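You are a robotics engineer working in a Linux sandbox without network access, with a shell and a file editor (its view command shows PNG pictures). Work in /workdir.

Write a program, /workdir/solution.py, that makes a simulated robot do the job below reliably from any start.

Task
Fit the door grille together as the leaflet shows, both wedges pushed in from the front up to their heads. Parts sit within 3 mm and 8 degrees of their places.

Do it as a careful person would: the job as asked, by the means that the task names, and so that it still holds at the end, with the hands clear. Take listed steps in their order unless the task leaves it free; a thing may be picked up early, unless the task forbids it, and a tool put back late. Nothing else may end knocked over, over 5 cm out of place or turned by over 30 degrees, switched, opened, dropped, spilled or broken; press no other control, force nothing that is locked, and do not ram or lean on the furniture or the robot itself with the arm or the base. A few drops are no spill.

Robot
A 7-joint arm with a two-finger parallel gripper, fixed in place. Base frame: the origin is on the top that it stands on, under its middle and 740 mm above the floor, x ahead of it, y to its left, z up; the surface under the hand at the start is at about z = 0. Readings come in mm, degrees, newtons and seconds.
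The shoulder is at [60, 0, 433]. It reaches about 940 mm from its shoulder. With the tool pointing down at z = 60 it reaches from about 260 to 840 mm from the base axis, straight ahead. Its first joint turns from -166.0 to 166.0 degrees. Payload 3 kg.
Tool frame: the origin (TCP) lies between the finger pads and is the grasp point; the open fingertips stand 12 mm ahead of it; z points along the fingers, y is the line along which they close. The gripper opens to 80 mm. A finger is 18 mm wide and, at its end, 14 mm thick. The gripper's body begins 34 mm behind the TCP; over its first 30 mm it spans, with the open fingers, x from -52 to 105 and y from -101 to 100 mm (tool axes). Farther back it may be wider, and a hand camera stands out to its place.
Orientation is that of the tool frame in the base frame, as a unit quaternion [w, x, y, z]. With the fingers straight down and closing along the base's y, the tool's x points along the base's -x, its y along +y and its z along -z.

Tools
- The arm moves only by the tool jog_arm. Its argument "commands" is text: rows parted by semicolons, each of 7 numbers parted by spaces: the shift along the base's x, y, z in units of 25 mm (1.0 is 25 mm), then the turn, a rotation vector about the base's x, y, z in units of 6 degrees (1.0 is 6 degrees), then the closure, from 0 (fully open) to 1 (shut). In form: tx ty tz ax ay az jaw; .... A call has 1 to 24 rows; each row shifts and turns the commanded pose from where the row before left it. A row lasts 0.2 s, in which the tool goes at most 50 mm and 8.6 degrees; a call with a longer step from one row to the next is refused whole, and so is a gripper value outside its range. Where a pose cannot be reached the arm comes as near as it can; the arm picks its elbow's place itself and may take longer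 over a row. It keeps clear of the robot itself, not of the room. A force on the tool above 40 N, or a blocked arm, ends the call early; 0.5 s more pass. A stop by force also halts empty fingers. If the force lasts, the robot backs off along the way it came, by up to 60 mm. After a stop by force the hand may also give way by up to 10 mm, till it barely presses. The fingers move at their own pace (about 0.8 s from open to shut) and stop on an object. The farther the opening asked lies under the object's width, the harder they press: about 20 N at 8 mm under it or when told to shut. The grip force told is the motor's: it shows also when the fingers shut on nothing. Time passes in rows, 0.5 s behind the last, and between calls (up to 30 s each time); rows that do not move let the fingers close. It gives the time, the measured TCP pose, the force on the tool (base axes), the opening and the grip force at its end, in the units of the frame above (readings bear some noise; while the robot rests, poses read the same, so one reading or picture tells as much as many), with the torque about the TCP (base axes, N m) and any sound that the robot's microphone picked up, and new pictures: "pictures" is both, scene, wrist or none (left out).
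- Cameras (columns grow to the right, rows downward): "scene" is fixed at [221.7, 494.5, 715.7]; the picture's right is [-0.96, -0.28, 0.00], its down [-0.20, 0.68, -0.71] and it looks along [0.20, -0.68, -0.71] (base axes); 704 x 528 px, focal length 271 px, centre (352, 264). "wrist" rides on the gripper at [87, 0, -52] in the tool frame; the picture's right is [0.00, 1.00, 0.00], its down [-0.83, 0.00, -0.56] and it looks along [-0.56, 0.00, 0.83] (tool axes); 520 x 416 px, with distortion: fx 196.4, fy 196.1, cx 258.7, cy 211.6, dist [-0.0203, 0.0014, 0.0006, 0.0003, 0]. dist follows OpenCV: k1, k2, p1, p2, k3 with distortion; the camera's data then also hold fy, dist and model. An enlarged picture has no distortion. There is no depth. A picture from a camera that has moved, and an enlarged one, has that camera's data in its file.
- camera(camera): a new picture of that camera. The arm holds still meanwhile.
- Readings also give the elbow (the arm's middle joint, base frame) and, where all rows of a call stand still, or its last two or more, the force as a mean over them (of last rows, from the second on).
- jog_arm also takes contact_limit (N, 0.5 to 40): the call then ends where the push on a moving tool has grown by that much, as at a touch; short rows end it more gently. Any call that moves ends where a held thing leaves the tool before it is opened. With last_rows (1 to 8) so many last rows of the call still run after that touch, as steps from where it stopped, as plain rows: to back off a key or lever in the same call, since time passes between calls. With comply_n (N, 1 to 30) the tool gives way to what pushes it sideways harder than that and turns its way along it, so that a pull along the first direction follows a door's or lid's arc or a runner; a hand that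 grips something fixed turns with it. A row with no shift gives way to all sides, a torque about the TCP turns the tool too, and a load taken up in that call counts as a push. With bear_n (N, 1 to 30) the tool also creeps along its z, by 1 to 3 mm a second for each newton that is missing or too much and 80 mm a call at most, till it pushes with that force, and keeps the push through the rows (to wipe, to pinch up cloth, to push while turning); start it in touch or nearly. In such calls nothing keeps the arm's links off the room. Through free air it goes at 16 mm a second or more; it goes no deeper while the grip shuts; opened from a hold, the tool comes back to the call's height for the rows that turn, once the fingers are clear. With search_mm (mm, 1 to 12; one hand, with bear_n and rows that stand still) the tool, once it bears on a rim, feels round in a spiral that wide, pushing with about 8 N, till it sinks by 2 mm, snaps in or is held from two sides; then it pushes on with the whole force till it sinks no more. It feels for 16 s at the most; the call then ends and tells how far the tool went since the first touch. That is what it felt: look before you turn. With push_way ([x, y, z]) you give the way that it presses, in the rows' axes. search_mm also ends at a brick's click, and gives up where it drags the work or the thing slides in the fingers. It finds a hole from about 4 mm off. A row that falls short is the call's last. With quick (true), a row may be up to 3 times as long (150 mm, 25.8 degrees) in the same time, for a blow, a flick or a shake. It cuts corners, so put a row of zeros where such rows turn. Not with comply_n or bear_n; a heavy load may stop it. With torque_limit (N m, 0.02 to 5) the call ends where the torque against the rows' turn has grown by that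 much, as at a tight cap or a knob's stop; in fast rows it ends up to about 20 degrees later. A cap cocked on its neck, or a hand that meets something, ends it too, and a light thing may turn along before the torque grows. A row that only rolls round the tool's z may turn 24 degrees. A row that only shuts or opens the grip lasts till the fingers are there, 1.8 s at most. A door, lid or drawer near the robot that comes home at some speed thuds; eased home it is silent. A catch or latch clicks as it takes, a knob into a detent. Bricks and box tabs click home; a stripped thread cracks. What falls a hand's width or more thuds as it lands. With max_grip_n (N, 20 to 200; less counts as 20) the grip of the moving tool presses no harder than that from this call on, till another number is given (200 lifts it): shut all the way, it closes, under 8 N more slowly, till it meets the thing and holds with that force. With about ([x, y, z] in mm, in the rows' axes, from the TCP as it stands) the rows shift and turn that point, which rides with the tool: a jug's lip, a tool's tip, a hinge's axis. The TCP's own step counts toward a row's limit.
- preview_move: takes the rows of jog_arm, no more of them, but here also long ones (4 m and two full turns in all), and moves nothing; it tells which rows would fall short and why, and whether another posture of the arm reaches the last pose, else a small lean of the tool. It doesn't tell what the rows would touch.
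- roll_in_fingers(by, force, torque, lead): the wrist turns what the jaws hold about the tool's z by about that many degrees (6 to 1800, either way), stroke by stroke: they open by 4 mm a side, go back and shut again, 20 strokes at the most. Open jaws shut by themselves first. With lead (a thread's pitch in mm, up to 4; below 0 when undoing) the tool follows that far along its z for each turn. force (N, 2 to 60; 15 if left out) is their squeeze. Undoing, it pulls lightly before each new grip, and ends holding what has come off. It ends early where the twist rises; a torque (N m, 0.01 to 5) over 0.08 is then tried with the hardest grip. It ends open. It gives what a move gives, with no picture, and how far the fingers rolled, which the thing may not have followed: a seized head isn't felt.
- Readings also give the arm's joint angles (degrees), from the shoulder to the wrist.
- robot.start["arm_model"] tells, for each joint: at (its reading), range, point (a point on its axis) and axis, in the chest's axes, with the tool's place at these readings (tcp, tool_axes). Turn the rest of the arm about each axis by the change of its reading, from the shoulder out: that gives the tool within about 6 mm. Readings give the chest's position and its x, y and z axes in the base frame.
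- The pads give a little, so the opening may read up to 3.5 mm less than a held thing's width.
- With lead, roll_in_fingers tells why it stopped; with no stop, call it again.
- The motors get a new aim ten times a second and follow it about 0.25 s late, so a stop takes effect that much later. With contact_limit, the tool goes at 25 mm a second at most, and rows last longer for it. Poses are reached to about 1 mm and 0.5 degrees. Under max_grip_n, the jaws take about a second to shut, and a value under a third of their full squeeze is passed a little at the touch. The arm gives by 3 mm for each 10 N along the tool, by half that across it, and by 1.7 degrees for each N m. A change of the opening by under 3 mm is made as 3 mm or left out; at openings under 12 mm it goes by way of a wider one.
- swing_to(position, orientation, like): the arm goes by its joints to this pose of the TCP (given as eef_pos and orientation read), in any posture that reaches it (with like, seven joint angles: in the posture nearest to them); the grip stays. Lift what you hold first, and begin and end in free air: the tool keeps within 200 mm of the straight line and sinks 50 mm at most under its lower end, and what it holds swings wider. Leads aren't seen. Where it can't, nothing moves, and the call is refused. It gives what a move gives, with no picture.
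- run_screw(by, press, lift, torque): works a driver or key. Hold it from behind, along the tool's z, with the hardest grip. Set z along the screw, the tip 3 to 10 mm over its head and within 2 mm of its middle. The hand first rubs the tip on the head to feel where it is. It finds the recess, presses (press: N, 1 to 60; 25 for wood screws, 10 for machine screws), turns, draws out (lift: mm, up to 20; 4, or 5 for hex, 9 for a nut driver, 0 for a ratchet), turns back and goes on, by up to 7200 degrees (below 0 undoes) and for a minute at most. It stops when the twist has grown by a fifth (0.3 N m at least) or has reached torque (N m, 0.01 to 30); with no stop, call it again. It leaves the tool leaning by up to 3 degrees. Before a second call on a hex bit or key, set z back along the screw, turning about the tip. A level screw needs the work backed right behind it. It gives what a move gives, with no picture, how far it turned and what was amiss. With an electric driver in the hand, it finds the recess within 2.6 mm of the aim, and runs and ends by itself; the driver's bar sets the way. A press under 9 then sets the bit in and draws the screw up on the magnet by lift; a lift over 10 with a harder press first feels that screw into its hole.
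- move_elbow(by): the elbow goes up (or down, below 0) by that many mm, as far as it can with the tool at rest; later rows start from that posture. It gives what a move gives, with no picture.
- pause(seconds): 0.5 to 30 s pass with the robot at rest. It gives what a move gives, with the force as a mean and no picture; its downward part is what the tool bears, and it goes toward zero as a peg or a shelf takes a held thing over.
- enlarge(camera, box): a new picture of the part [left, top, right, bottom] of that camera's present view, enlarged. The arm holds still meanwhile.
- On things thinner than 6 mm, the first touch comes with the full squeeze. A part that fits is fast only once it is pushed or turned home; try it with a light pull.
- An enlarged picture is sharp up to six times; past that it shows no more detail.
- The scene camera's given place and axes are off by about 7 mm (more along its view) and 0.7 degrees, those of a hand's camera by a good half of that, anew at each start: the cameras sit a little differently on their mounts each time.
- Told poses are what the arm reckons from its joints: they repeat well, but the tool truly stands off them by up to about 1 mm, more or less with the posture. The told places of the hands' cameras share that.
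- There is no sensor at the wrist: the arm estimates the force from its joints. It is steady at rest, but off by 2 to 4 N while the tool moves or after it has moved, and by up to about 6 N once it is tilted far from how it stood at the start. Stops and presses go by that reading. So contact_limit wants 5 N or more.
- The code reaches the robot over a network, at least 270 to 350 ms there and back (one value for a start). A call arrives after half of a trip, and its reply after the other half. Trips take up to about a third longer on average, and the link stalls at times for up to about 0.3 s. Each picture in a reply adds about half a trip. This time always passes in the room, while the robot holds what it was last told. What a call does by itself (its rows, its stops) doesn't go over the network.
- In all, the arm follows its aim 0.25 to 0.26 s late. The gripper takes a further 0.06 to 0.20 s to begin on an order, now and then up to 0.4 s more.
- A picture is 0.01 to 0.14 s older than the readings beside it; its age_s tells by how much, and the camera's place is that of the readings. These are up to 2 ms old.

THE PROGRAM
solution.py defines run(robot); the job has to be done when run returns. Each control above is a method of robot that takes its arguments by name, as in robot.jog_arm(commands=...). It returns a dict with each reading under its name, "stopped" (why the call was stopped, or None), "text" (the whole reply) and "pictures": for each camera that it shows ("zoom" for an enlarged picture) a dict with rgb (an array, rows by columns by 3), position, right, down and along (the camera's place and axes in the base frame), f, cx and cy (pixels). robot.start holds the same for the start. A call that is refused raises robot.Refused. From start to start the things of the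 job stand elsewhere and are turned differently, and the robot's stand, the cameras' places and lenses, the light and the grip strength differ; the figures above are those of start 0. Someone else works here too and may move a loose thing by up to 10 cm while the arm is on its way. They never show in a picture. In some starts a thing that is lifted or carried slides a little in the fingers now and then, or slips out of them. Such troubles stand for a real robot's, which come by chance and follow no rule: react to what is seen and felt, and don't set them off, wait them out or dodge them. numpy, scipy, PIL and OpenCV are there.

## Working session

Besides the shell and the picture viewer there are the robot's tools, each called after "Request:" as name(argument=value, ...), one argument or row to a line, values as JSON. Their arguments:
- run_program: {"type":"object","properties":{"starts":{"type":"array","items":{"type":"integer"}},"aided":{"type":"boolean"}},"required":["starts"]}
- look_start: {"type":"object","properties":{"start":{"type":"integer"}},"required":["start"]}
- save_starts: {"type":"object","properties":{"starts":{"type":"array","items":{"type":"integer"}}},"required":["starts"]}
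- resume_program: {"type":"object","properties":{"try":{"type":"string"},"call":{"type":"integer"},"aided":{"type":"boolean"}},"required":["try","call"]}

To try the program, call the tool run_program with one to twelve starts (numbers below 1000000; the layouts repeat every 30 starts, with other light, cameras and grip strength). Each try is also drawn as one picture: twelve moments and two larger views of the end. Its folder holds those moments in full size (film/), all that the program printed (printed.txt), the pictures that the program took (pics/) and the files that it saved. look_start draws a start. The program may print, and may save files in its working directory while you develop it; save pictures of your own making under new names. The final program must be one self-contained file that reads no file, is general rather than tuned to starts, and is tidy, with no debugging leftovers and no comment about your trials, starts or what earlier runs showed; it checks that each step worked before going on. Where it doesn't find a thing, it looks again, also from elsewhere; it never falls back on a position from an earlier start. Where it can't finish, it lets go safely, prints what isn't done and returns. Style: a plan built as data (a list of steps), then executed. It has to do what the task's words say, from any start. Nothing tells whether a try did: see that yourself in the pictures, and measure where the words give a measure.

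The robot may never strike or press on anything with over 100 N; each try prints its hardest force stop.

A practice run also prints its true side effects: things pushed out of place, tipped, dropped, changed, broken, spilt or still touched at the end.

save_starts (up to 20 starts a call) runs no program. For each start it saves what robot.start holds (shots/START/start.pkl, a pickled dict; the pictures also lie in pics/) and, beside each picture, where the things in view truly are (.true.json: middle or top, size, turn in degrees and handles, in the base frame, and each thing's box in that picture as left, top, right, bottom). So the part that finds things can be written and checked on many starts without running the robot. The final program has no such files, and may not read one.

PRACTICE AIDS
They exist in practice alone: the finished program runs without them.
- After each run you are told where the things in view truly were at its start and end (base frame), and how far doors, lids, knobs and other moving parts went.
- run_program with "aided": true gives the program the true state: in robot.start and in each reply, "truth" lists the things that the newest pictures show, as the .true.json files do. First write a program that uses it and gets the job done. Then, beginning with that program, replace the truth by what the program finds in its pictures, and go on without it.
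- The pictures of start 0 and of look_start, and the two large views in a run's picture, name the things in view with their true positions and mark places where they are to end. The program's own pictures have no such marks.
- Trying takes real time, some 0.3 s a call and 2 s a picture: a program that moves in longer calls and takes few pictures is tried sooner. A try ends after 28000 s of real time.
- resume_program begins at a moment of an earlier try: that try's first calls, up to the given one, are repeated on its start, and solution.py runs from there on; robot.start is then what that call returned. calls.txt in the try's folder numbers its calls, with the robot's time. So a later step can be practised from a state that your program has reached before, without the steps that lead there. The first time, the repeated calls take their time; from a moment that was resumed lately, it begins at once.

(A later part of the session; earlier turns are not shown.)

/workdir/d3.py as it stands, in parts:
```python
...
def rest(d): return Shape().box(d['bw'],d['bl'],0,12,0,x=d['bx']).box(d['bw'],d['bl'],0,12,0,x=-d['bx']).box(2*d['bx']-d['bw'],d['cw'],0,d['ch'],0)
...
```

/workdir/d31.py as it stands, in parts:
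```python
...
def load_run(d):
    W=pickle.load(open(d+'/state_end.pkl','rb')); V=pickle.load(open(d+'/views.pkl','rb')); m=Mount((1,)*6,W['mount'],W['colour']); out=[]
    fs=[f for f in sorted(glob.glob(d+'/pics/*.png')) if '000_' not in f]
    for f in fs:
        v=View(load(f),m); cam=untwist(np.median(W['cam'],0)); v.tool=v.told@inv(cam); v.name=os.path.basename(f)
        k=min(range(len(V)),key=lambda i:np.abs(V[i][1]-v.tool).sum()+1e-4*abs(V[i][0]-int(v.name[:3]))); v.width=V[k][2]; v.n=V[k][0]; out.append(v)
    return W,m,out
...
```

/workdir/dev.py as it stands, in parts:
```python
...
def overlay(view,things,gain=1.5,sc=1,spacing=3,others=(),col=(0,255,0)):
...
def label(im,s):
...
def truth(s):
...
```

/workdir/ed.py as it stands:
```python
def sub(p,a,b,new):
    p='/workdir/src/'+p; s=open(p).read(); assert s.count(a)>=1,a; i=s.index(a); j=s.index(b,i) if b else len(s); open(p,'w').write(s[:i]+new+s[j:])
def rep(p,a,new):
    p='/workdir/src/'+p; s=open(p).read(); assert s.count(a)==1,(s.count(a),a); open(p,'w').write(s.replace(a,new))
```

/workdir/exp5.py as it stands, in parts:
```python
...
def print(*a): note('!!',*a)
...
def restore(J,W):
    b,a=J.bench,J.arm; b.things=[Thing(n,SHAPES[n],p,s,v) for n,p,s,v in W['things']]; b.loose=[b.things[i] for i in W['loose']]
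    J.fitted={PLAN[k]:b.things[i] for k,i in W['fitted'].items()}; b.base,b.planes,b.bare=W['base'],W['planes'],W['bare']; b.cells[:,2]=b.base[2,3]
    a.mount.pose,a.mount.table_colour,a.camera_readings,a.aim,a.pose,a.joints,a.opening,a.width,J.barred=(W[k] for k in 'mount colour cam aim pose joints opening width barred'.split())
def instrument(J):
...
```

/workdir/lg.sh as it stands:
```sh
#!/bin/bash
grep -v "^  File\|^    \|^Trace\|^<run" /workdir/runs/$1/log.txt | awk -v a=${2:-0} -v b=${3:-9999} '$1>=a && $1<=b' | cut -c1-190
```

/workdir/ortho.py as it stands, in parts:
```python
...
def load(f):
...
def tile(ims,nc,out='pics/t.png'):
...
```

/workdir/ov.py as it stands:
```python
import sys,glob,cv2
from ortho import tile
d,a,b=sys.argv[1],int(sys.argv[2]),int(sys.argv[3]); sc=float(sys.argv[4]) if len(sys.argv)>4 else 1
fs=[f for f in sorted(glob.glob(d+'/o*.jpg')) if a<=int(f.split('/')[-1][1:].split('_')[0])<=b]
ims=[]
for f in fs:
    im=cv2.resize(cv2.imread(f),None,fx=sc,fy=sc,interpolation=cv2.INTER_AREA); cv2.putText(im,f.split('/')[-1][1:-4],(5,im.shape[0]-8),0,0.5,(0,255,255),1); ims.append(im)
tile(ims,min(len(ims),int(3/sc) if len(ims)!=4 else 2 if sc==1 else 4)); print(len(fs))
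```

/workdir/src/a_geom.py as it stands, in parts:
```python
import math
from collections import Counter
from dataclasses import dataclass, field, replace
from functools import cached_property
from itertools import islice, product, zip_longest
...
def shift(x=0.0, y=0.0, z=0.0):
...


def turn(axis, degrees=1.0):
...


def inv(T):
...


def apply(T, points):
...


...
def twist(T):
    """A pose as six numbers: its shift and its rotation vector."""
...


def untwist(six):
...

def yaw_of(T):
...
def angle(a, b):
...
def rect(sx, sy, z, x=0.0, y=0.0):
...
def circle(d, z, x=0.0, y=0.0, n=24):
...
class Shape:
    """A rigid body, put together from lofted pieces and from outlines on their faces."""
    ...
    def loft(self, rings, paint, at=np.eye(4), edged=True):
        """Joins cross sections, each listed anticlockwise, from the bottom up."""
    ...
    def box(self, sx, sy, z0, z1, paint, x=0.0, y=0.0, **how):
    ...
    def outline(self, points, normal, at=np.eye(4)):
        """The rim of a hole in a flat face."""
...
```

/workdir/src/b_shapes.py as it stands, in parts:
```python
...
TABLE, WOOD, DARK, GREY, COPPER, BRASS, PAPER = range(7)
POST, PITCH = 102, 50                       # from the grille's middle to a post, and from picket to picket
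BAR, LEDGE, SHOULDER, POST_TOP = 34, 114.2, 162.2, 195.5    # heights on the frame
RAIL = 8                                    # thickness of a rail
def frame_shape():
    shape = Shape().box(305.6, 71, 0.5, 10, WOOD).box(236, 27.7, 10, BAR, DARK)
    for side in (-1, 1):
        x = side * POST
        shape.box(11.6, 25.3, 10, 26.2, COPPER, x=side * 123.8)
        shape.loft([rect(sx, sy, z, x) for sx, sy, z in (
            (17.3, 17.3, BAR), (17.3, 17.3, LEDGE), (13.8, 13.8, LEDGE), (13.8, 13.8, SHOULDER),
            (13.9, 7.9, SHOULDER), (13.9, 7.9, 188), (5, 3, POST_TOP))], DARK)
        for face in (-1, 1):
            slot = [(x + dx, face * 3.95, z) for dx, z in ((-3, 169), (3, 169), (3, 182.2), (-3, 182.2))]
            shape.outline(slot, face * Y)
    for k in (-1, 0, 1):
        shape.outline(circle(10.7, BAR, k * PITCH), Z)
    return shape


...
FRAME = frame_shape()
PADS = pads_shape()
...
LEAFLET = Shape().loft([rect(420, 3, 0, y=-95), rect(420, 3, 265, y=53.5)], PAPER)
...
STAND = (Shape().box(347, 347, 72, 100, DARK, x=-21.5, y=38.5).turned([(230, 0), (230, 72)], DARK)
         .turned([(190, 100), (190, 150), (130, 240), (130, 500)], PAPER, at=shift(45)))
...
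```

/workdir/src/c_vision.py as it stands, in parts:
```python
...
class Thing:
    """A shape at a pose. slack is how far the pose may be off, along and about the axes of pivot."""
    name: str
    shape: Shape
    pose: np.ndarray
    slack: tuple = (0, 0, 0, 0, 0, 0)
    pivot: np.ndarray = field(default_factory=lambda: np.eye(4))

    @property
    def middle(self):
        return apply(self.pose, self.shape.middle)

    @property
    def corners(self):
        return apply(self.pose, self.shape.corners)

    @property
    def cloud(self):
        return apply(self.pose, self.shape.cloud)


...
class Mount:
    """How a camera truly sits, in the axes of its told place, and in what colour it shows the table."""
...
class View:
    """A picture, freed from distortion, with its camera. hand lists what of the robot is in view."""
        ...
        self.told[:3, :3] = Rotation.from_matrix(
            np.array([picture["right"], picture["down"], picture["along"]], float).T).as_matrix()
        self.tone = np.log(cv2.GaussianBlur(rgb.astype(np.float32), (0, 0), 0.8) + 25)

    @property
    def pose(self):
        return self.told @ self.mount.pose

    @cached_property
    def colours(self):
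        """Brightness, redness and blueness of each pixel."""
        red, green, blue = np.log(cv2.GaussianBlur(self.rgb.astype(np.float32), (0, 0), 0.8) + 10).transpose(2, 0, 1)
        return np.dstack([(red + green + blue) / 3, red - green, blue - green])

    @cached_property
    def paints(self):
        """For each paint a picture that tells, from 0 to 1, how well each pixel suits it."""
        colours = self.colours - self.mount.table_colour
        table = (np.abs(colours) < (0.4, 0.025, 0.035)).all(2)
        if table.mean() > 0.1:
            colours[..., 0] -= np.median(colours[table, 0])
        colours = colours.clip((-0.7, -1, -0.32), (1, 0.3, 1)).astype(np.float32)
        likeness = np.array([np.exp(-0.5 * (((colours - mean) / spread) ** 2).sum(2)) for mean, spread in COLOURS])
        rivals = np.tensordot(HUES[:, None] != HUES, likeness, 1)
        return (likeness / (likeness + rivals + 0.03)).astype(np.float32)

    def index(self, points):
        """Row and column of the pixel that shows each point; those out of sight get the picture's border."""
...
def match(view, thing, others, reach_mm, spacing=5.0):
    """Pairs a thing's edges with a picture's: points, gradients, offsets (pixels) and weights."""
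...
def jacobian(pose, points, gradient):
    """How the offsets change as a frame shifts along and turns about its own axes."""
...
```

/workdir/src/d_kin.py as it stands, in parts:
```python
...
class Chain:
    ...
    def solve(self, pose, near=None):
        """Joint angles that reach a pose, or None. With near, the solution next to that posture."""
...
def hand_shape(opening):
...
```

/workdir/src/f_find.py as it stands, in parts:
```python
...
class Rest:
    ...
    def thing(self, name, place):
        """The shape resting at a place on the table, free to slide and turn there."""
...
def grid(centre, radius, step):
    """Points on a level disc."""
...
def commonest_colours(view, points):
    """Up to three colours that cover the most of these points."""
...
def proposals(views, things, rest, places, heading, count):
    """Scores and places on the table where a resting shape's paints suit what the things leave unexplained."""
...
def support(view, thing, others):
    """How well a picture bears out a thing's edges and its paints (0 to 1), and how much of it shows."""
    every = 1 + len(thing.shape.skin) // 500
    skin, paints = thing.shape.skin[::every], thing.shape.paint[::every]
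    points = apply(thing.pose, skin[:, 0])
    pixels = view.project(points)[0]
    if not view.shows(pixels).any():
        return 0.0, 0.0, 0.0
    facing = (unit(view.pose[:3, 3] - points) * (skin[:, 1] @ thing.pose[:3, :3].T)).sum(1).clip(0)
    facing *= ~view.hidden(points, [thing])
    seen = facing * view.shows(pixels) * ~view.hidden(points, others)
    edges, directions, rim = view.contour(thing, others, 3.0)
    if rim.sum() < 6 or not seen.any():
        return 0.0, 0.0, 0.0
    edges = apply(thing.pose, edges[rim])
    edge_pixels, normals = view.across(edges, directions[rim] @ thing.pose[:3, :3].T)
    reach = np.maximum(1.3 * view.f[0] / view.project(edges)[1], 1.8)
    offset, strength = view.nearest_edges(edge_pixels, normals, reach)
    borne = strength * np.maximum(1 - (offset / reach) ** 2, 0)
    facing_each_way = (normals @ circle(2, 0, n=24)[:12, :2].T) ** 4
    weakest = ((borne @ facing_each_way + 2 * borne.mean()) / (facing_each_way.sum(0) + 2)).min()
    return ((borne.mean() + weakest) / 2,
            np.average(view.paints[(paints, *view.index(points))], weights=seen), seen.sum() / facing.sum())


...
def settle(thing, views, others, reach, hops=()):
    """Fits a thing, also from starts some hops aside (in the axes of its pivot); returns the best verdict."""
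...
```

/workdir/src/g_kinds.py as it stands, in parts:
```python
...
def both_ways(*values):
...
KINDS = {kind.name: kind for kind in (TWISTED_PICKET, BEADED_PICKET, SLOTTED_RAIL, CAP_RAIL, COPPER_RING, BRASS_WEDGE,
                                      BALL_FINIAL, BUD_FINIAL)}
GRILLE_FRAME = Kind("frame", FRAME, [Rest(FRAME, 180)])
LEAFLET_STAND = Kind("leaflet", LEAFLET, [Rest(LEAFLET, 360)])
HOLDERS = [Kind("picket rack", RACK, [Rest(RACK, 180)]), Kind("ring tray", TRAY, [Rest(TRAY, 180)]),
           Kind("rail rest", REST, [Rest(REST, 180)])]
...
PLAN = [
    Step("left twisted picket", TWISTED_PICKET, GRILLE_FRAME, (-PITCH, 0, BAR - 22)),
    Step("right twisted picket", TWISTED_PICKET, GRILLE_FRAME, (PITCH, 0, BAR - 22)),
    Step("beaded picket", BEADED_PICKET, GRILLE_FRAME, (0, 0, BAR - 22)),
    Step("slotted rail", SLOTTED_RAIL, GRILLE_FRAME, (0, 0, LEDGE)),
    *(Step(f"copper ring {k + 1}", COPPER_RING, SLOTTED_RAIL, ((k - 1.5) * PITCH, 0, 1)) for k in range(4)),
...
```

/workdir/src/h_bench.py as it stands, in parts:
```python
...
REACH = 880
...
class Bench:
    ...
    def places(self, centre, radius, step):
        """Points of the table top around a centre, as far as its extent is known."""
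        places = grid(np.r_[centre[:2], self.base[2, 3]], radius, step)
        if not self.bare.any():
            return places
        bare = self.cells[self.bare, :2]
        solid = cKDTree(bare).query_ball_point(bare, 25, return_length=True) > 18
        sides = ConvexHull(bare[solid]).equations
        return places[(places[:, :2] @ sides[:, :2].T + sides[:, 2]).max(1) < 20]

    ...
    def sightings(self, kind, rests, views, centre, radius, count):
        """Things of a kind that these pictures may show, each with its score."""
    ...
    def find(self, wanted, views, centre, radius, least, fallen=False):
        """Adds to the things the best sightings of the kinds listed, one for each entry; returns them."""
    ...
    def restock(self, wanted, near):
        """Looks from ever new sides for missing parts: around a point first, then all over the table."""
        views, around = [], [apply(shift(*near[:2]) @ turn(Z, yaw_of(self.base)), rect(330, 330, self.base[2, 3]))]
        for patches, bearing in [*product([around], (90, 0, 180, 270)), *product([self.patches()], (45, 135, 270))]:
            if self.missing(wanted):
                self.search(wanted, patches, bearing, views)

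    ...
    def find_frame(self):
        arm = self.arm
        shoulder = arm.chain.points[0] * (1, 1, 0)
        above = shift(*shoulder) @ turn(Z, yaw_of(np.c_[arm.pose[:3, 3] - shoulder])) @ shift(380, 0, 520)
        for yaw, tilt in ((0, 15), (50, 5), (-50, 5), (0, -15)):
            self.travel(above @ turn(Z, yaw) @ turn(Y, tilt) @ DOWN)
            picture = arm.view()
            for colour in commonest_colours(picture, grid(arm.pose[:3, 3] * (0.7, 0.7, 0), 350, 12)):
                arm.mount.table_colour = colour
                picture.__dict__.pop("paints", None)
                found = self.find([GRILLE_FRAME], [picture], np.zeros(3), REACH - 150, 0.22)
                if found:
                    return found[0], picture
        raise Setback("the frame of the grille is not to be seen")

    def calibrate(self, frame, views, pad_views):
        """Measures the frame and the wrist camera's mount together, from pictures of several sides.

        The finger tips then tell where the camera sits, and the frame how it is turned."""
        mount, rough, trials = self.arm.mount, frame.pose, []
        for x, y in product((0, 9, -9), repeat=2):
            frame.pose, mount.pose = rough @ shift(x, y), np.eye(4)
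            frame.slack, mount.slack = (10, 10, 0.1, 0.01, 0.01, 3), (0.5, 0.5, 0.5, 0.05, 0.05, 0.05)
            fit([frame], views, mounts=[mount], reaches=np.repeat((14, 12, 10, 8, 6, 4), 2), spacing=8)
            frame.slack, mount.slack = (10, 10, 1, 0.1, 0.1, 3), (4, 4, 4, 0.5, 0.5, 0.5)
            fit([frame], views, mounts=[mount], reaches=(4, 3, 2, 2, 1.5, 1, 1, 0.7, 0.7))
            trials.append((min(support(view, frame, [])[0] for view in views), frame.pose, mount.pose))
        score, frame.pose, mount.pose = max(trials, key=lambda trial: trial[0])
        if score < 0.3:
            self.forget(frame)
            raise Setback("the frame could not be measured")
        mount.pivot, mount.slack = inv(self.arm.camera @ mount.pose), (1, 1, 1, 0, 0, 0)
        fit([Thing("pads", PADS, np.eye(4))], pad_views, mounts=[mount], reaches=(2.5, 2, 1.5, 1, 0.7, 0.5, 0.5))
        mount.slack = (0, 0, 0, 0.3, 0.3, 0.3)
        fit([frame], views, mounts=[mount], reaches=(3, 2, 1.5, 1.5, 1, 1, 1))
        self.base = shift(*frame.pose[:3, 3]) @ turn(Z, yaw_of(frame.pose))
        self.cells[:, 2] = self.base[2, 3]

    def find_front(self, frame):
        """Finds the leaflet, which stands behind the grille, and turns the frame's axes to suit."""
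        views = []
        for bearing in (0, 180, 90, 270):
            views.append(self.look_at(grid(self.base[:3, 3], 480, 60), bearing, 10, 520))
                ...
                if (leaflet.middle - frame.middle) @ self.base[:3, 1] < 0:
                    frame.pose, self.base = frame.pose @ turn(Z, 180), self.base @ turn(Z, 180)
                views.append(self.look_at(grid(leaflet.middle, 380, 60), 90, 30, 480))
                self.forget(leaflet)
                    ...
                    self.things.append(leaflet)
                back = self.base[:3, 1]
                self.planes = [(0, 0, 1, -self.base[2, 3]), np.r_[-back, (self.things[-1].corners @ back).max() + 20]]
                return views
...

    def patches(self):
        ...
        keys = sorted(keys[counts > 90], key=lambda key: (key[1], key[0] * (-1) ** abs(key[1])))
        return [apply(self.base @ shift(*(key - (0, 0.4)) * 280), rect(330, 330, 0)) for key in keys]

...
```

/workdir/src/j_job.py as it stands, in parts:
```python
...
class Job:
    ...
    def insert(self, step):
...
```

```bash
cd /workdir && export OMP_NUM_THREADS=1 OPENBLAS_NUM_THREADS=1 && ./lg.sh 025_start7 124 200 | cut -c1-160; cat > d34.py <<'EOF'
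# joint fit of the frame's dimensions with z=0 known
from dev import *
import scipy.sparse as sp
def frame(d):
    s=Shape().box(d['pl'],d['pw'],d['p0'],d['ph'],WOOD).box(d['bl'],d['bw'],d['ph'],d['bh'],DARK)
    for k in (-1,1):
        x=k*d['px']
        s.box(d['rl'],d['rw'],d['ph'],d['rh'],COPPER,x=k*d['rx'])
        s.loft([rect(d['a1'],d['a1'],d['bh'],x),rect(d['a1'],d['a1'],d['z1'],x),rect(d['a2'],d['a2'],d['z1'],x),rect(d['a2'],d['a2'],d['z2'],x),
                rect(d['a3'],d['b3'],d['z2'],x),rect(d['a3'],d['b3'],d['z3'],x),rect(5,3,d['z4'],x)],DARK)
        for sg in (-1,1):
            y=sg*d['b3']/2; s.outline([(x-3,y,d['s0']),(x+3,y,d['s0']),(x+3,y,d['s1']),(x-3,y,d['s1'])],sg*Y)
    for k in (-1,0,1): s.outline(circle(d['hd'],d['bh'],k*d['hx']),Z)
    return s
D=dict(pl=305.6,pw=71,p0=.5,ph=10,bl=236,bw=27.7,bh=34,px=102,rl=11.6,rw=25.3,rh=26.2,rx=123.8,a1=17.3,z1=114.2,a2=13.8,z2=162.2,a3=13.9,b3=7.9,z3=188,z4=195.5,s0=169,s1=182.2,hd=10.7,hx=50)
def calib_views(d):
    fs=[f for f in sorted(glob.glob(d+'/pics/*.png')) if '000_' not in f]; m=Mount((4,4,4,.5,.5,.5)); vs=[View(load(f),m) for f in fs[:18]]
    k=[i for i in range(len(vs)-2) if vs[i].f[0]<800 and vs[i+1].f[0]>800 and vs[i+2].f[0]>800 and np.abs(vs[i].told-vs[i+2].told).max()<1][:4]
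    return m,[vs[i] for i in k],[vs[i+j] for i in k for j in (1,2)]
def told_camera(s):
    st=pickle.load(open(f'shots/{s}/start.pkl','rb')); p=shift(*st['eef_pos']); p[:3,:3]=Rotation.from_quat(np.roll(st['orientation'],-1)).as_matrix()
    return inv(p)@View(st['pictures']['wrist'],Mount((1,)*6)).told
if __name__=='__main__':
    S=[]
    for d in sorted(glob.glob('runs/025_start*'))+['runs/024_start0']:
        s=int(d.split('start')[1]); f=[f for f in (d+'/state00.pkl',) if os.path.exists(f)]
        if not f: continue
        W=pickle.load(open(f[0],'rb')); m,vs,pv=calib_views(d); m.pose=W['mount']; cam=untwist(np.median(W['cam'],0))
        for v in pv: v.told=cam
        for v in vs: v.hand=[Thing('h',hand_shape(80),v.told@inv(cam))]
        F=truth(s)[0].pose; F=shift(*F[:2,3])@turn(Z,round(yaw_of(F)/45)*45); m.pivot=inv(cam@m.pose)
        print(s,len(vs),twist(inv(F)@W['base'])); S.append((m,vs,pv,Thing('f',FRAME,W['base']),F))
    keys=list(D); D0=dict(D); nd=len(keys); dv={}
    for it,reach in enumerate((2.5,2,1.5,1.2,1,.8,.7,.7)):
        sh=frame(D); der=[(frame({**D,k:D[k]+.05}).edges[:,:2]-sh.edges[:,:2])/.05 for k in keys]
        Hd=np.eye(nd)*.5; gd=-.5*np.array([D[k]-D0[k] for k in keys]); back=[]
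        for m,vs,pv,T,F in S:
            T.shape=sh; n=nd+12+3*len(vs); H=np.zeros((n,n)); g=np.zeros(n)
            st=1/np.array([.5,.5,.05,.02,.02,.1])**2; H[nd:nd+6,nd:nd+6]+=np.diag(st); g[nd:nd+6]-=st*twist(inv(F)@T.pose)
            for j,v in enumerate(vs):
                P,gr,off,w=match(v,T,[],reach,4); L=apply(inv(T.pose),P); a,b=sh.edges[:,0],sh.edges[:,1]
                t=(((L[:,None]-a)*(b-a)).sum(2)/((b-a)**2).sum(1).clip(1e-9)).clip(0,1); e=np.linalg.norm(a+t[...,None]*(b-a)-L[:,None],axis=2).argmin(1); t=t[np.arange(len(e)),e][:,None]
                J=np.zeros((len(P),n)); gl=gr@T.pose[:3,:3]
                for i,dd in enumerate(der): J[:,i]=(gl*(dd[e,0]*(1-t)+dd[e,1]*t)).sum(1)
                J[:,nd:nd+6]=jacobian(T.pose,P,gr); J[:,nd+6:nd+12]=-jacobian(v.pose@m.pivot,P,gr); c=nd+12+3*j; J[:,c:c+3]=-gr
                w=w*.2; H+=J.T@(J*w[:,None]); g+=J.T@(off*w); H[c:c+3,c:c+3]+=np.eye(3)*4; g[c:c+3]-=4*dv.setdefault(id(v),np.zeros(3))
            for v in pv:
                P,gr,off,w=match(v,Thing('p',PADS,np.eye(4)),[],min(reach,1)); J=-jacobian(v.pose@m.pivot,P,gr); J[:,3:]=0
                H[nd+6:nd+12,nd+6:nd+12]+=J.T@(J*w[:,None]); g[nd+6:nd+12]+=J.T@(off*w)
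            A=np.linalg.inv(H[nd:,nd:]); Hd+=H[:nd,:nd]-H[:nd,nd:]@A@H[nd:,:nd]; gd+=g[:nd]-H[:nd,nd:]@A@g[nd:]; back.append((A,H[nd:,:nd],g[nd:]))
        x=np.linalg.solve(Hd,gd)
        for k,u in zip(keys,x): D[k]+=u
        for (m,vs,pv,T,F),(A,B,g) in zip(S,back):
            y=A@(g-B@x); T.pose=T.pose@untwist(y[:6]); m.pose=m.pose@m.pivot@untwist(y[6:12])@inv(m.pivot)
            for j,v in enumerate(vs): u=y[12+3*j:15+3*j]; dv[id(v)]+=u; v.told=shift(*u)@v.told
    print({k:round(float(D[k]),1) for k in keys}); print(np.sqrt(np.diag(np.linalg.inv(Hd))))
    for m,vs,pv,T,F in S: print(twist(inv(F)@T.pose)[[0,1,2,5]],twist(m.pose)[3:],np.mean([dv[id(v)] for v in vs],0),np.std([dv[id(v)] for v in vs],0))
EOF
python d34.py
```

```text
127 400s  confirm beaded picket True 0.60 [0.4 0 0 0.1 0.2 0] TRUE [0.4 -0.8 1.1] tilt 0/0
131 411s  width 9.5
133 418s   stop: ing left the tool; the commanded pose is now the  [-0.5 -1.8 1.3]
133 418s !! beaded picket: it has left the fingers
136 428s  find ['beaded'] [('beaded', array([646., 186.,  10.]))]
136 428s TAKE ball finial [672 246 20] cost 2.9 tilt 0  to [671 246]
140 468s  confirm ball finial True 0.73 [0.1 -2.2 0 0.1 0 0] TRUE [0.8 -1.2 0.9] tilt 0/0
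144 476s  width 18.4
148 483s  sight 0.51 free 0.55 [-0.1 1.1 -1.2] hand [1.1 0 0 0.1] TRUE [-0.4 -2.1 0.7] tilt 0/0
152 492s  confirm ball finial True 0.67 [-0.2 -0.7 0 0.1 0.1 0] TRUE [-0.5 -2.0 0.9] tilt 0/0
152 492s TAKE beaded picket [646 186 10] cost 15.5 tilt 2 
157 509s  confirm beaded picket True 0.56 [-0.8 0.5 -0.3 0 0.2 -2.3] TRUE [-0.2 -1.5 -1.6] tilt 93/92
159 516s   stop: row 13: the force on the tool changed by as much  [0.2 -1.1 1.7]
160 518s !! beaded picket: the fingers met something
161 521s TAKE beaded picket [646 185 11] cost 12.8 tilt 3 
165 540s  confirm beaded picket True 0.69 [-1.9 -0.8 -0.5 0.1 1.4 -0.2] TRUE [-1.2 -1.3 -1.5] tilt 93/93
167 546s   stop: row 13: the force on the tool changed by as much  [-0.4 -1.6 3.1]
168 549s !! beaded picket: the fingers met something
169 552s !! beaded picket: there is no way to take it
1 4 [-0.93  0.47 -1.48  0.    0.   -0.34]
11 4 [-0.46  0.28 -1.6   0.    0.    0.08]
12 4 [ 0.89  1.83 -1.59  0.    0.    0.11]
13 4 [ 0.83 -0.18 -2.61  0.    0.    0.09]
2 4 [-0.02 -0.25 -1.22  0.    0.    0.3 ]
3 4 [-1.53  1.23 -1.28  0.    0.   -0.19]
4 4 [ 0.1   0.51 -1.33  0.    0.   -0.16]
6 4 [ 0.13 -0.11 -1.21  0.    0.    0.36]
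7 4 [-0.81 -0.6  -1.06  0.    0.    0.28]
9 4 [-0.71 -0.76 -1.35  0.    0.    0.33]
0 4 [-1.28 -1.21 -0.92  0.    0.    0.  ]
{'pl': 305.5, 'pw': 69.8, 'p0': -1.4, 'ph': 9.3, 'bl': 235.5, 'bw': 27.9, 'bh': 33.9, 'px': 101.9, 'rl': 11.8, 'rw': 23.7, 'rh': 25.7, 'rx': 123.9, 'a1': 17.0, 'z1': 113.0, 'a2': 13.2, 'z2': 161.3, 'a3': 13.6, 'b3': 7.9, 'z3': 186.9, 'z4': 193.9, 's0': 168.1, 's1': 181.2, 'hd': 10.4, 'hx': 50.0}
[0.33 0.09 0.5  0.44 0.29 0.06 0.39 0.07 0.3  0.22 0.49 0.19 0.06 0.28 0.05 0.24 0.08 0.09 0.22 0.2  0.35 0.29 0.11 0.11]
[-0.63  0.37 -0.   -0.02] [ 0.3  -0.07 -0.08] [-0.16  0.09  0.08] [0.27 0.05 0.1 ]
[-0.35  0.19 -0.    0.03] [ 0.36 -0.02 -0.08] [-0.03  0.1   0.06] [0.17 0.08 0.07]
[ 0.55  1.33 -0.01 -0.01] [ 0.34  0.48 -0.15] [0.14 0.33 0.21] [0.18 0.11 0.2 ]
[ 0.55 -0.16 -0.01  0.01] [-0.1   0.25 -0.  ] [ 0.14 -0.04  0.35] [0.13 0.14 0.19]
[-0.15 -0.16  0.    0.05] [-0.24  0.44 -0.22] [-0.04 -0.04 -0.09] [0.19 0.14 0.18]
[-1.01  0.88  0.   -0.01] [ 0.06 -0.27 -0.03] [ 0.22  0.25 -0.07] [0.11 0.08 0.14]
[ 0.04  0.39  0.   -0.01] [ 0.24 -0.17 -0.09] [ 0.01  0.1  -0.01] [0.09 0.07 0.08]
[ 0.05 -0.06  0.    0.01] [-0.2   0.07 -0.21] [ 0.01 -0.01 -0.01] [0.2  0.06 0.09]
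[-0.53 -0.39  0.    0.02] [ 0.11 -0.09  0.15] [-0.13 -0.1  -0.03] [0.12 0.09 0.08]
[-0.42 -0.51  0.    0.02] [ 0.3  -0.04  0.23] [-0.16 -0.02 -0.06] [0.21 0.07 0.08]
[-0.88 -0.84  0.01  0.01] [-0.03 -0.13  0.04] [-0.22 -0.21 -0.13] [0.06 0.18 0.18]
```

```bash
cd /workdir && export OMP_NUM_THREADS=1 OPENBLAS_NUM_THREADS=1 && cat > /tmp/e.py <<'EOF'
import sys; sys.path.insert(0,'/workdir')
from ed import *
rep('b_shapes.py',"34, 114.2, 162.2, 195.5 ","34, 113.4, 161.2, 194 ")
rep('b_shapes.py',"box(305.6, 71, 0.5, 10, WOOD).box(236, 27.7, 10, BAR, DARK)","box(305.6, 70, -0.8, 9.6, WOOD).box(235.7, 27.9, 9.6, BAR, DARK)")
rep('b_shapes.py',"shape.box(11.6, 25.3, 10, 26.2, COPPER, x=side * 123.8)","shape.box(11.9, 23.8, 9.6, 25.8, COPPER, x=side * 123.9)")
rep('b_shapes.py','''(17.3, 17.3, BAR), (17.3, 17.3, LEDGE), (13.8, 13.8, LEDGE), (13.8, 13.8, SHOULDER),
            (13.9, 7.9, SHOULDER), (13.9, 7.9, 188)''','''(17.1, 17.1, BAR), (17.1, 17.1, LEDGE), (13.5, 13.5, LEDGE), (13.5, 13.5, SHOULDER),
            (13.6, 7.9, SHOULDER), (13.6, 7.9, 187)''')
rep('b_shapes.py',"((-3, 169), (3, 169), (3, 182.2), (-3, 182.2))","((-3, 168.1), (3, 168.1), (3, 181.2), (-3, 181.2))")
rep('b_shapes.py',"circle(10.7, BAR","circle(10.5, BAR")
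rep('h_bench.py',"(10, 10, 0.1, 0.01, 0.01, 3)","(10, 10, 0, 0, 0, 3)")
rep('h_bench.py',"(10, 10, 1, 0.1, 0.1, 3), (4","(10, 10, 0, 0, 0, 3), (4")
rep('h_bench.py',"frame.pose, mount.pose = rough @ shift(x, y), np.eye(4)","frame.pose, mount.pose = shift(*rough[:2, 3]) @ turn(Z, yaw_of(rough)) @ shift(x, y), np.eye(4)")
rep('h_bench.py','''        self.base = shift(*frame.pose[:3, 3]) @ turn(Z, yaw_of(frame.pose))
        self.cells[:, 2] = self.base[2, 3]
''','''        self.base = frame.pose
''')
rep('h_bench.py',"grid(np.r_[centre[:2], self.base[2, 3]], radius, step)","grid(centre * (1, 1, 0), radius, step)")
rep('h_bench.py',"rect(330, 330, self.base[2, 3])","rect(330, 330, 0)")
rep('h_bench.py',"[(0, 0, 1, -self.base[2, 3]), np.r_","[(0, 0, 1, 0), np.r_")
EOF
python /tmp/e.py; python ov.py runs/025_start7 45 57 1; ls runs/025_start7/pics | sed -n 22,40p | tr '\n' ' '; ./lg.sh 025_start7 40 60;  ./lg.sh 025_start2 55 73; ./lg.sh 025_start6 50 65
```

```text
4
015_zoom.png 017_zoom.json 017_zoom.png 020_zoom.json 020_zoom.png 021_zoom.json 021_zoom.png 022_zoom.json 022_zoom.png 025_wrist.json 025_wrist.png 028_wrist.json 028_wrist.png 031_zoom.json 031_zoom.png 034_zoom.json 034_zoom.png 036_zoom.json 036_zoom.png 40 119s  confirm ball finial True 0.54 [-0.8 0.1 0 0 0 0] TRUE [0.1 0.5 0.9] tilt 0/0
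40 119s STEP left twisted picket
40 119s TAKE slotted rail [414 117 10] cost 9.6 tilt 1 makeshift to [411 266]
45 142s  confirm slotted rail True 0.66 [0.3 0.3 1.4 -2.3 0 0] TRUE [-0.8 0.4 0] tilt 43/44
48 149s   stop: row 1: the force on the tool passed its limit at  [-1.0 -1.0 1.7]
49 150s  width 7.8
53 158s   stop: row 9: the force on the tool changed by as much a [-0.1 -1.1 -1.6]
57 162s  confirm slotted rail False 0.07 [0 0 0 0 0 0] TRUE [-0.8 -0.6 9.1] tilt 90/0
57 162s !! left twisted picket: it did not stay where it was set down
60 169s  find ['slotte'] [('slotte', array([410., 271.,  15.]))]
60 169s TAKE ball finial [470 -10 20] cost 3.6 tilt 22  to [671 246]
55 135s  confirm copper ring True 0.70 [1.0 1.4 0 -0.5 -1.0 -14] TRUE [-0.7 0.4 1.0] tilt 0/1
55 135s STEP left twisted picket
55 135s TAKE slotted rail [482 -88 9.0] cost 9.9 tilt 1 makeshift to [170 -275]
61 163s  confirm slotted rail True 0.64 [0.3 0 1.3 -2.2 0 0] TRUE [0.2 0.3 0.7] tilt 38/38
65 171s  width 8.1
69 192s   stop: row 10: the force on the tool changed by as much  [-0.5 -0.2 -2.9]
73 195s  confirm slotted rail False 0.06 [0 0 0 0 0 0] TRUE [0 1.7 9.2] tilt 90/0
73 195s !! left twisted picket: it did not stay where it was set down
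53 144s  confirm slotted rail True 0.69 [0.6 0.5 -0.4 1.2 -0.7 -0.8] TRUE [-0.1 1.0 0.6] tilt 42/38
57 152s  width 7.9
61 165s   stop: row 10: the force on the tool changed by as much  [-0.2 0.5 -3.2]
65 168s  confirm slotted rail False 0.08 [0 0 0 0 0 0] TRUE [-0.9 -0.1 9.2] tilt 90/0
65 168s !! left twisted picket: it did not stay where it was set down
```

View /workdir/pics/t.png

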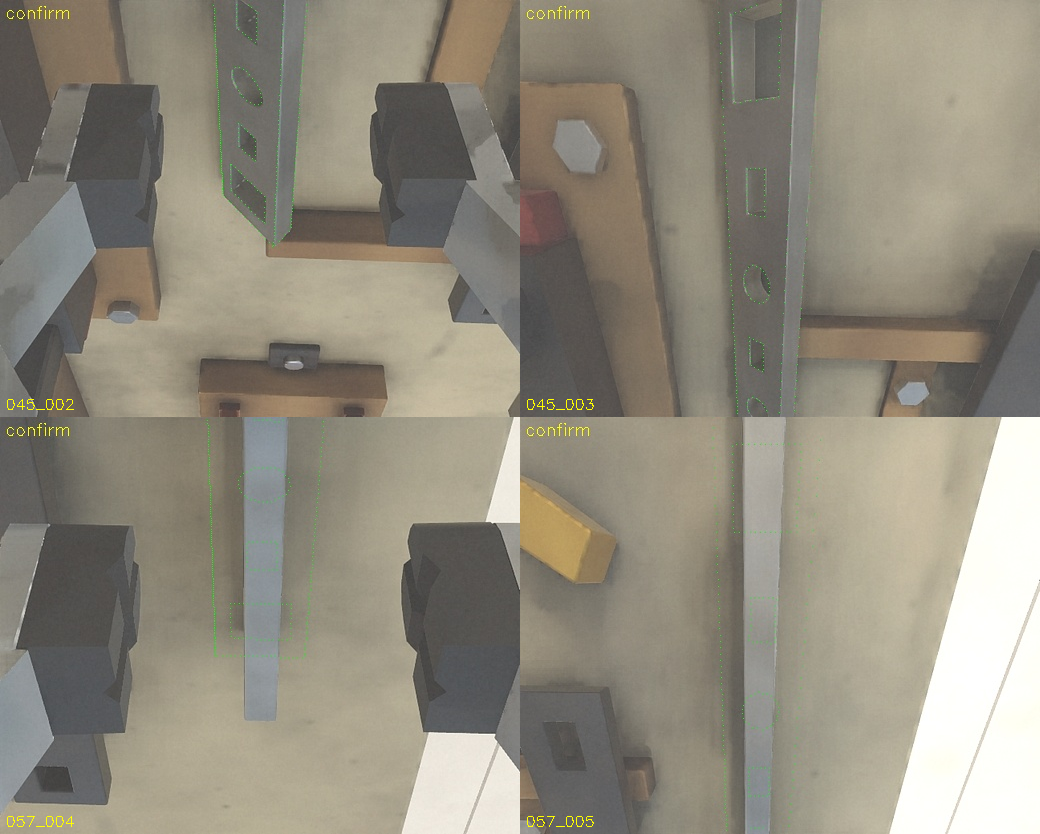

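```bash
cd /workdir && export OMP_NUM_THREADS=1 OPENBLAS_NUM_THREADS=1 && for s in 5 8; do tail -12 runs/025_start$s/calls.txt | tr '\n' ';'; echo; ls runs/025_start$s/pics/*.png | tail -5; done; python - <<'EOF'
from dev import *
ims=[]
for s in (5,8):
    fs=sorted(glob.glob(f'runs/025_start{s}/pics/*.png'))
    for f in [fs[2]]+fs[-4:-2]: ims.append(label(cv2.resize(cv2.imread(f),None,fx=.8,fy=.8),f[-14:]))
tile(ims,3)
EOF
```

```text
15 27.4 s swing_to;16 27.8 s enlarge;17 28.3 s enlarge;18 28.9 s enlarge;19 34.7 s swing_to;20 35.0 s camera;21 39.5 s swing_to;22 39.8 s camera;23 43.1 s swing_to;24 43.5 s camera;25 48.5 s swing_to;26 48.8 s camera;
runs/025_start5/pics/022_zoom.png
runs/025_start5/pics/025_wrist.png
runs/025_start5/pics/027_wrist.png
runs/025_start5/pics/030_wrist.png
runs/025_start5/pics/033_wrist.png
15 25.1 s swing_to;16 25.6 s enlarge;17 26.1 s enlarge;18 26.7 s enlarge;19 34.0 s swing_to;20 34.5 s camera;21 39.4 s swing_to;22 39.8 s camera;23 46.9 s swing_to;24 47.2 s camera;25 53.3 s swing_to;26 53.7 s camera;
runs/025_start8/pics/022_zoom.png
runs/025_start8/pics/025_wrist.png
runs/025_start8/pics/028_wrist.png
runs/025_start8/pics/031_wrist.png
runs/025_start8/pics/034_wrist.png
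```

View /workdir/pics/t.png

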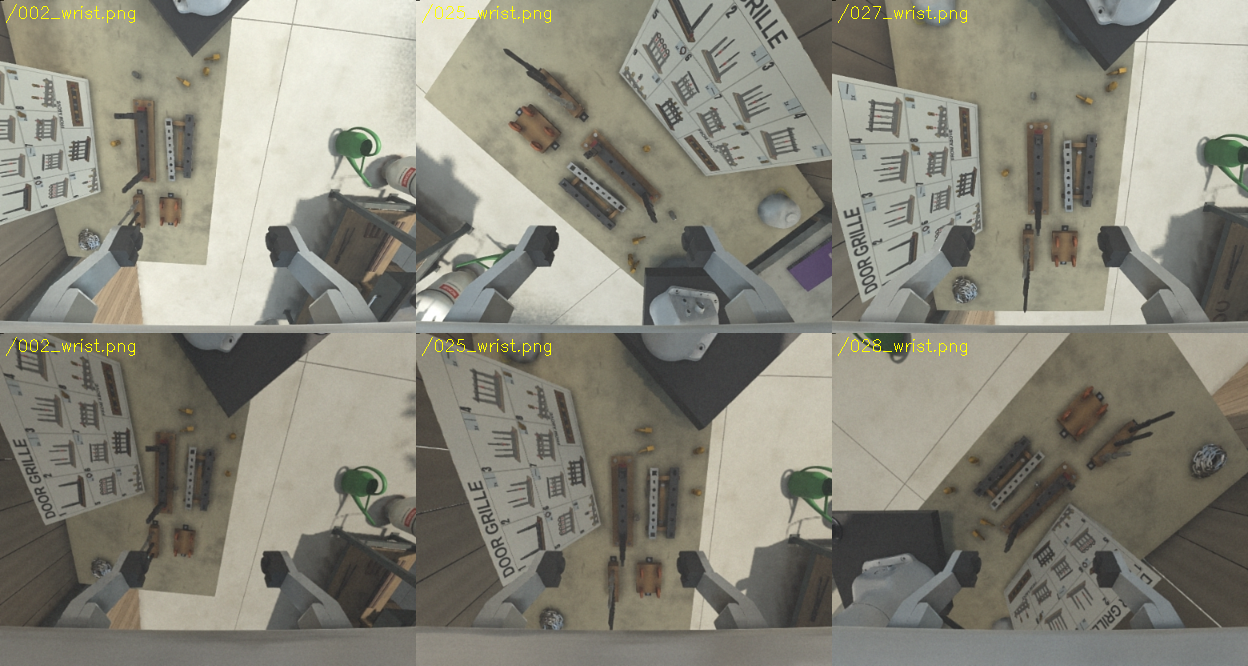

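```bash
cd /workdir && export OMP_NUM_THREADS=1 OPENBLAS_NUM_THREADS=1 && cat > d35.py <<'EOF'
from dev import *
from types import SimpleNamespace as NS
def bench_of(d,state='state_end.pkl'):
    W=pickle.load(open(f'{d}/{state}','rb')); m=Mount((1,)*6,W['mount'],W['colour']); cam=untwist(np.median(W['cam'],0))
    vs=[]
    for f in sorted(glob.glob(d+'/pics/*.png')):
        if '000_' in f: continue
        vs.append(f)
    def view(f,w=80):
        v=View(load(f),m); v.name=os.path.basename(f); v.hand=[Thing('h',hand_shape(w),v.told@inv(cam))]; return v
    J=Job(NS(start=W['start'])); b,a=J.bench,J.arm
    SHAPES={k.name:k.shape for k in (*KINDS.values(),GRILLE_FRAME,LEAFLET_STAND,*HOLDERS)}; SHAPES['stand']=STAND
    b.things=[Thing(n,SHAPES[n],p,s,v) for n,p,s,v in W['things']]; b.loose=[b.things[i] for i in W['loose']]
    J.fitted={PLAN[k]:b.things[i] for k,i in W['fitted'].items()}; b.base,b.planes,b.bare=W['base'],W['planes'],W['bare']
    a.mount=m; a.lens.mount=m; a.camera_readings,a.aim,a.pose,a.joints,a.opening,a.width,J.barred=(W[k] for k in 'cam aim pose joints opening width barred'.split())
    return J,vs,view
if __name__=='__main__':
  ims=[]
  for s in (5,8):
    J,fs,view=bench_of(f'runs/025_start{s}'); b=J.bench; vs=[view(f) for f in fs[-4:]]
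    T={5:(21,-646,133),8:(506,-7,-125)}[s]; rest=LEAFLET_STAND.rests[0]; t=rest.thing('l',shift(*T[:2])@turn(Z,T[2]))
    print(s,'true',settle(t,vs,b.things,10),[np.round(support(v,t,b.things),2) for v in vs],t.middle,yaw_of(t.pose))
    for k in (1,4):
        print([(round(float(p),2),pl[:2,3].round()) for p,pl in proposals(vs[:k],b.things,rest,b.places(b.base[:3,3],450,8),yaw_of(b.base),5)])
        print([(round(float(sc),2),th.middle.round(),round(yaw_of(th.pose))) for sc,th in b.sightings(LEAFLET_STAND,[rest],vs[:k],b.base[:3,3],450,1)])
    v=vs[1]; ims+=[overlay(v,[t],gain=1),cv2.cvtColor((v.paints[PAPER]*255).astype('u1'),8)]
    pts=apply(t.pose,LEAFLET.skin[::20,0]); print(np.percentile((v.colours-v.mount.table_colour)[v.index(pts)],[25,50,75],axis=0))
  tile(ims,2)
EOF
python d35.py
```

```text
5 true 0.0067387129549236376 [array([0.44, 0.02, 0.94]), array([0.37, 0.02, 0.99]), array([0.27, 0.01, 1.  ]), array([0.36, 0.02, 0.79])] [  17.28 -642.8   132.5 ] 134.0279191783441
[]
[]
[]
[]
[[-0.49 -0.03  0.  ]
 [-0.29 -0.03  0.01]
 [-0.27 -0.02  0.02]]
8 true 0.020577503684113953 [array([0.3, 0.1, 1. ]), array([0.6 , 0.03, 1.  ]), array([0.22, 0.1 , 1.  ]), array([0.5 , 0.03, 1.  ])] [504.9   -9.24 132.5 ] -124.41818099223072
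[(0.39, array([558.,  68.])), (0.38, array([510.,  -4.])), (0.35, array([606., 108.])), (0.35, array([454., -84.])), (0.35, array([494., -20.]))]
[(0.17, array([563.,  68., 132.]), 57), (0.08, array([510.,  -8., 133.]), 53)]
[(0.35, array([ 670., -164.])), (0.35, array([ 614., -180.])), (0.35, array([ 446., -204.])), (0.35, array([ 382., -180.])), (0.35, array([ 366., -196.]))]
[]
[[-0.53 -0.03  0.03]
 [-0.36 -0.02  0.04]
 [-0.3  -0.02  0.05]]
```

View /workdir/pics/t.png

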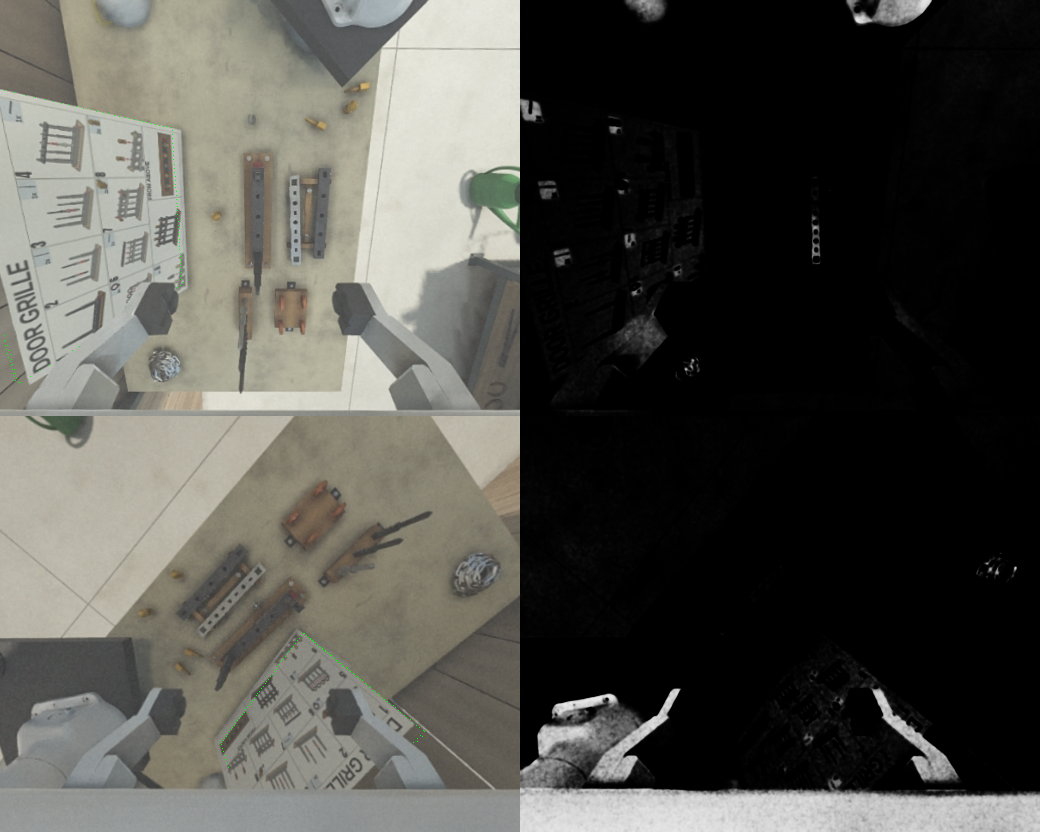

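```bash
cd /workdir && export OMP_NUM_THREADS=1 OPENBLAS_NUM_THREADS=1 && cat > /tmp/e.py <<'EOF'
import sys; sys.path.insert(0,'/workdir')
from ed import *
rep('a_geom.py',"from collections import Counter\n","from collections import Counter\nfrom copy import copy\n")
rep('c_vision.py','''    @cached_property
    def colours(self):''','''    @property
    def colours(self):''')
rep('c_vision.py',"return (likeness / (likeness + rivals + 0.03)).astype(np.float32)","return (likeness / (likeness + rivals + 0.03)).astype(np.float16)")
rep('f_find.py',"np.average(view.paints[(paints, *view.index(points))], weights=seen)","view.paints[(paints, *view.index(points))] @ seen / seen.sum()")
rep('h_bench.py','''                picture.__dict__.pop("paints", None)
                found = self.find([GRILLE_FRAME], [picture], np.zeros(3), REACH - 150, 0.22)
                if found:
                    return found[0], picture
''','''                for frame in self.find([GRILLE_FRAME], [copy(picture)], np.zeros(3), REACH - 150, 0.22):
                    beside = [np.linspace((-170, y, 0), (170, y, 0), 40) for y in both_ways(46, 56)]
                    arm.mount.table_colour = commonest_colours(picture, apply(frame.pose, np.concatenate(beside)))[0]
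                    return frame, picture
''')
EOF
python /tmp/e.py; cat > d36.py <<'EOF'
from d35 import *
for s in map(int,sys.argv[1:]):
    d=f'runs/025_start{s}'; J,fs,view=bench_of(d,'state00.pkl'); b=J.bench; T=truth(s); print('==',s,J.arm.mount.table_colour)
    for t in b.things[1:]:
        c=min((u for u in T if u.name in t.name),key=lambda u:np.linalg.norm(u.middle-t.middle),default=None)
        if c is None or np.linalg.norm(c.middle-t.middle)>4: print(t.name,t.middle.round(),c and (c.middle-t.middle).round(),round(angle(t.pose[:3,2],Z)))
    print(Counter(t.name for t in b.things))
    ims=[]
    for f in fs:
        if 23<int(os.path.basename(f)[:3])<50: v=view(f); ims.append(label(cv2.resize(overlay(v,b.things[1:],gain=1.2),None,fx=.75,fy=.75,interpolation=cv2.INTER_AREA),v.name))
    tile(ims,4,f'pics/t{s}.png')
EOF
python d36.py 3 11 12
```

```text
== 3 [ 4.83  0.07 -0.17]
leaflet [-225. -528.  131.] [3. 3. 2.] 0
picket rack [   9. -773.   14.] [ 1. 13.  1.] 0
beaded picket [ 116. -466.   11.] [-106. -239.   84.] 87
Counter({'copper ring': 4, 'twisted picket': 2, 'brass wedge': 2, 'ball finial': 2, 'stand': 1, 'frame': 1, 'leaflet': 1, 'slotted rail': 1, 'cap rail': 1, 'bud finial': 1, 'ring tray': 1, 'rail rest': 1, 'picket rack': 1, 'beaded picket': 1})
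== 11 [ 4.74  0.07 -0.16]
twisted picket [ 342. -359.    5.] [  61. -313.   90.] 89
twisted picket [ 288. -388.    5.] [ 115. -284.   90.] 89
Counter({'copper ring': 4, 'ball finial': 2, 'brass wedge': 2, 'twisted picket': 2, 'stand': 1, 'frame': 1, 'leaflet': 1, 'slotted rail': 1, 'cap rail': 1, 'beaded picket': 1, 'bud finial': 1, 'ring tray': 1, 'picket rack': 1, 'rail rest': 1})
== 12 [ 4.77  0.04 -0.17]
leaflet [ 302. -249.  131.] [-1.  4.  2.] 0
ring tray [699.  86.   5.] [1. 4. 2.] 0
twisted picket [379.  68.   5.] [ 331. -108.   90.] 89
Counter({'copper ring': 4, 'twisted picket': 2, 'brass wedge': 2, 'ball finial': 2, 'stand': 1, 'frame': 1, 'leaflet': 1, 'slotted rail': 1, 'cap rail': 1, 'beaded picket': 1, 'picket rack': 1, 'rail rest': 1, 'ring tray': 1, 'bud finial': 1})
```

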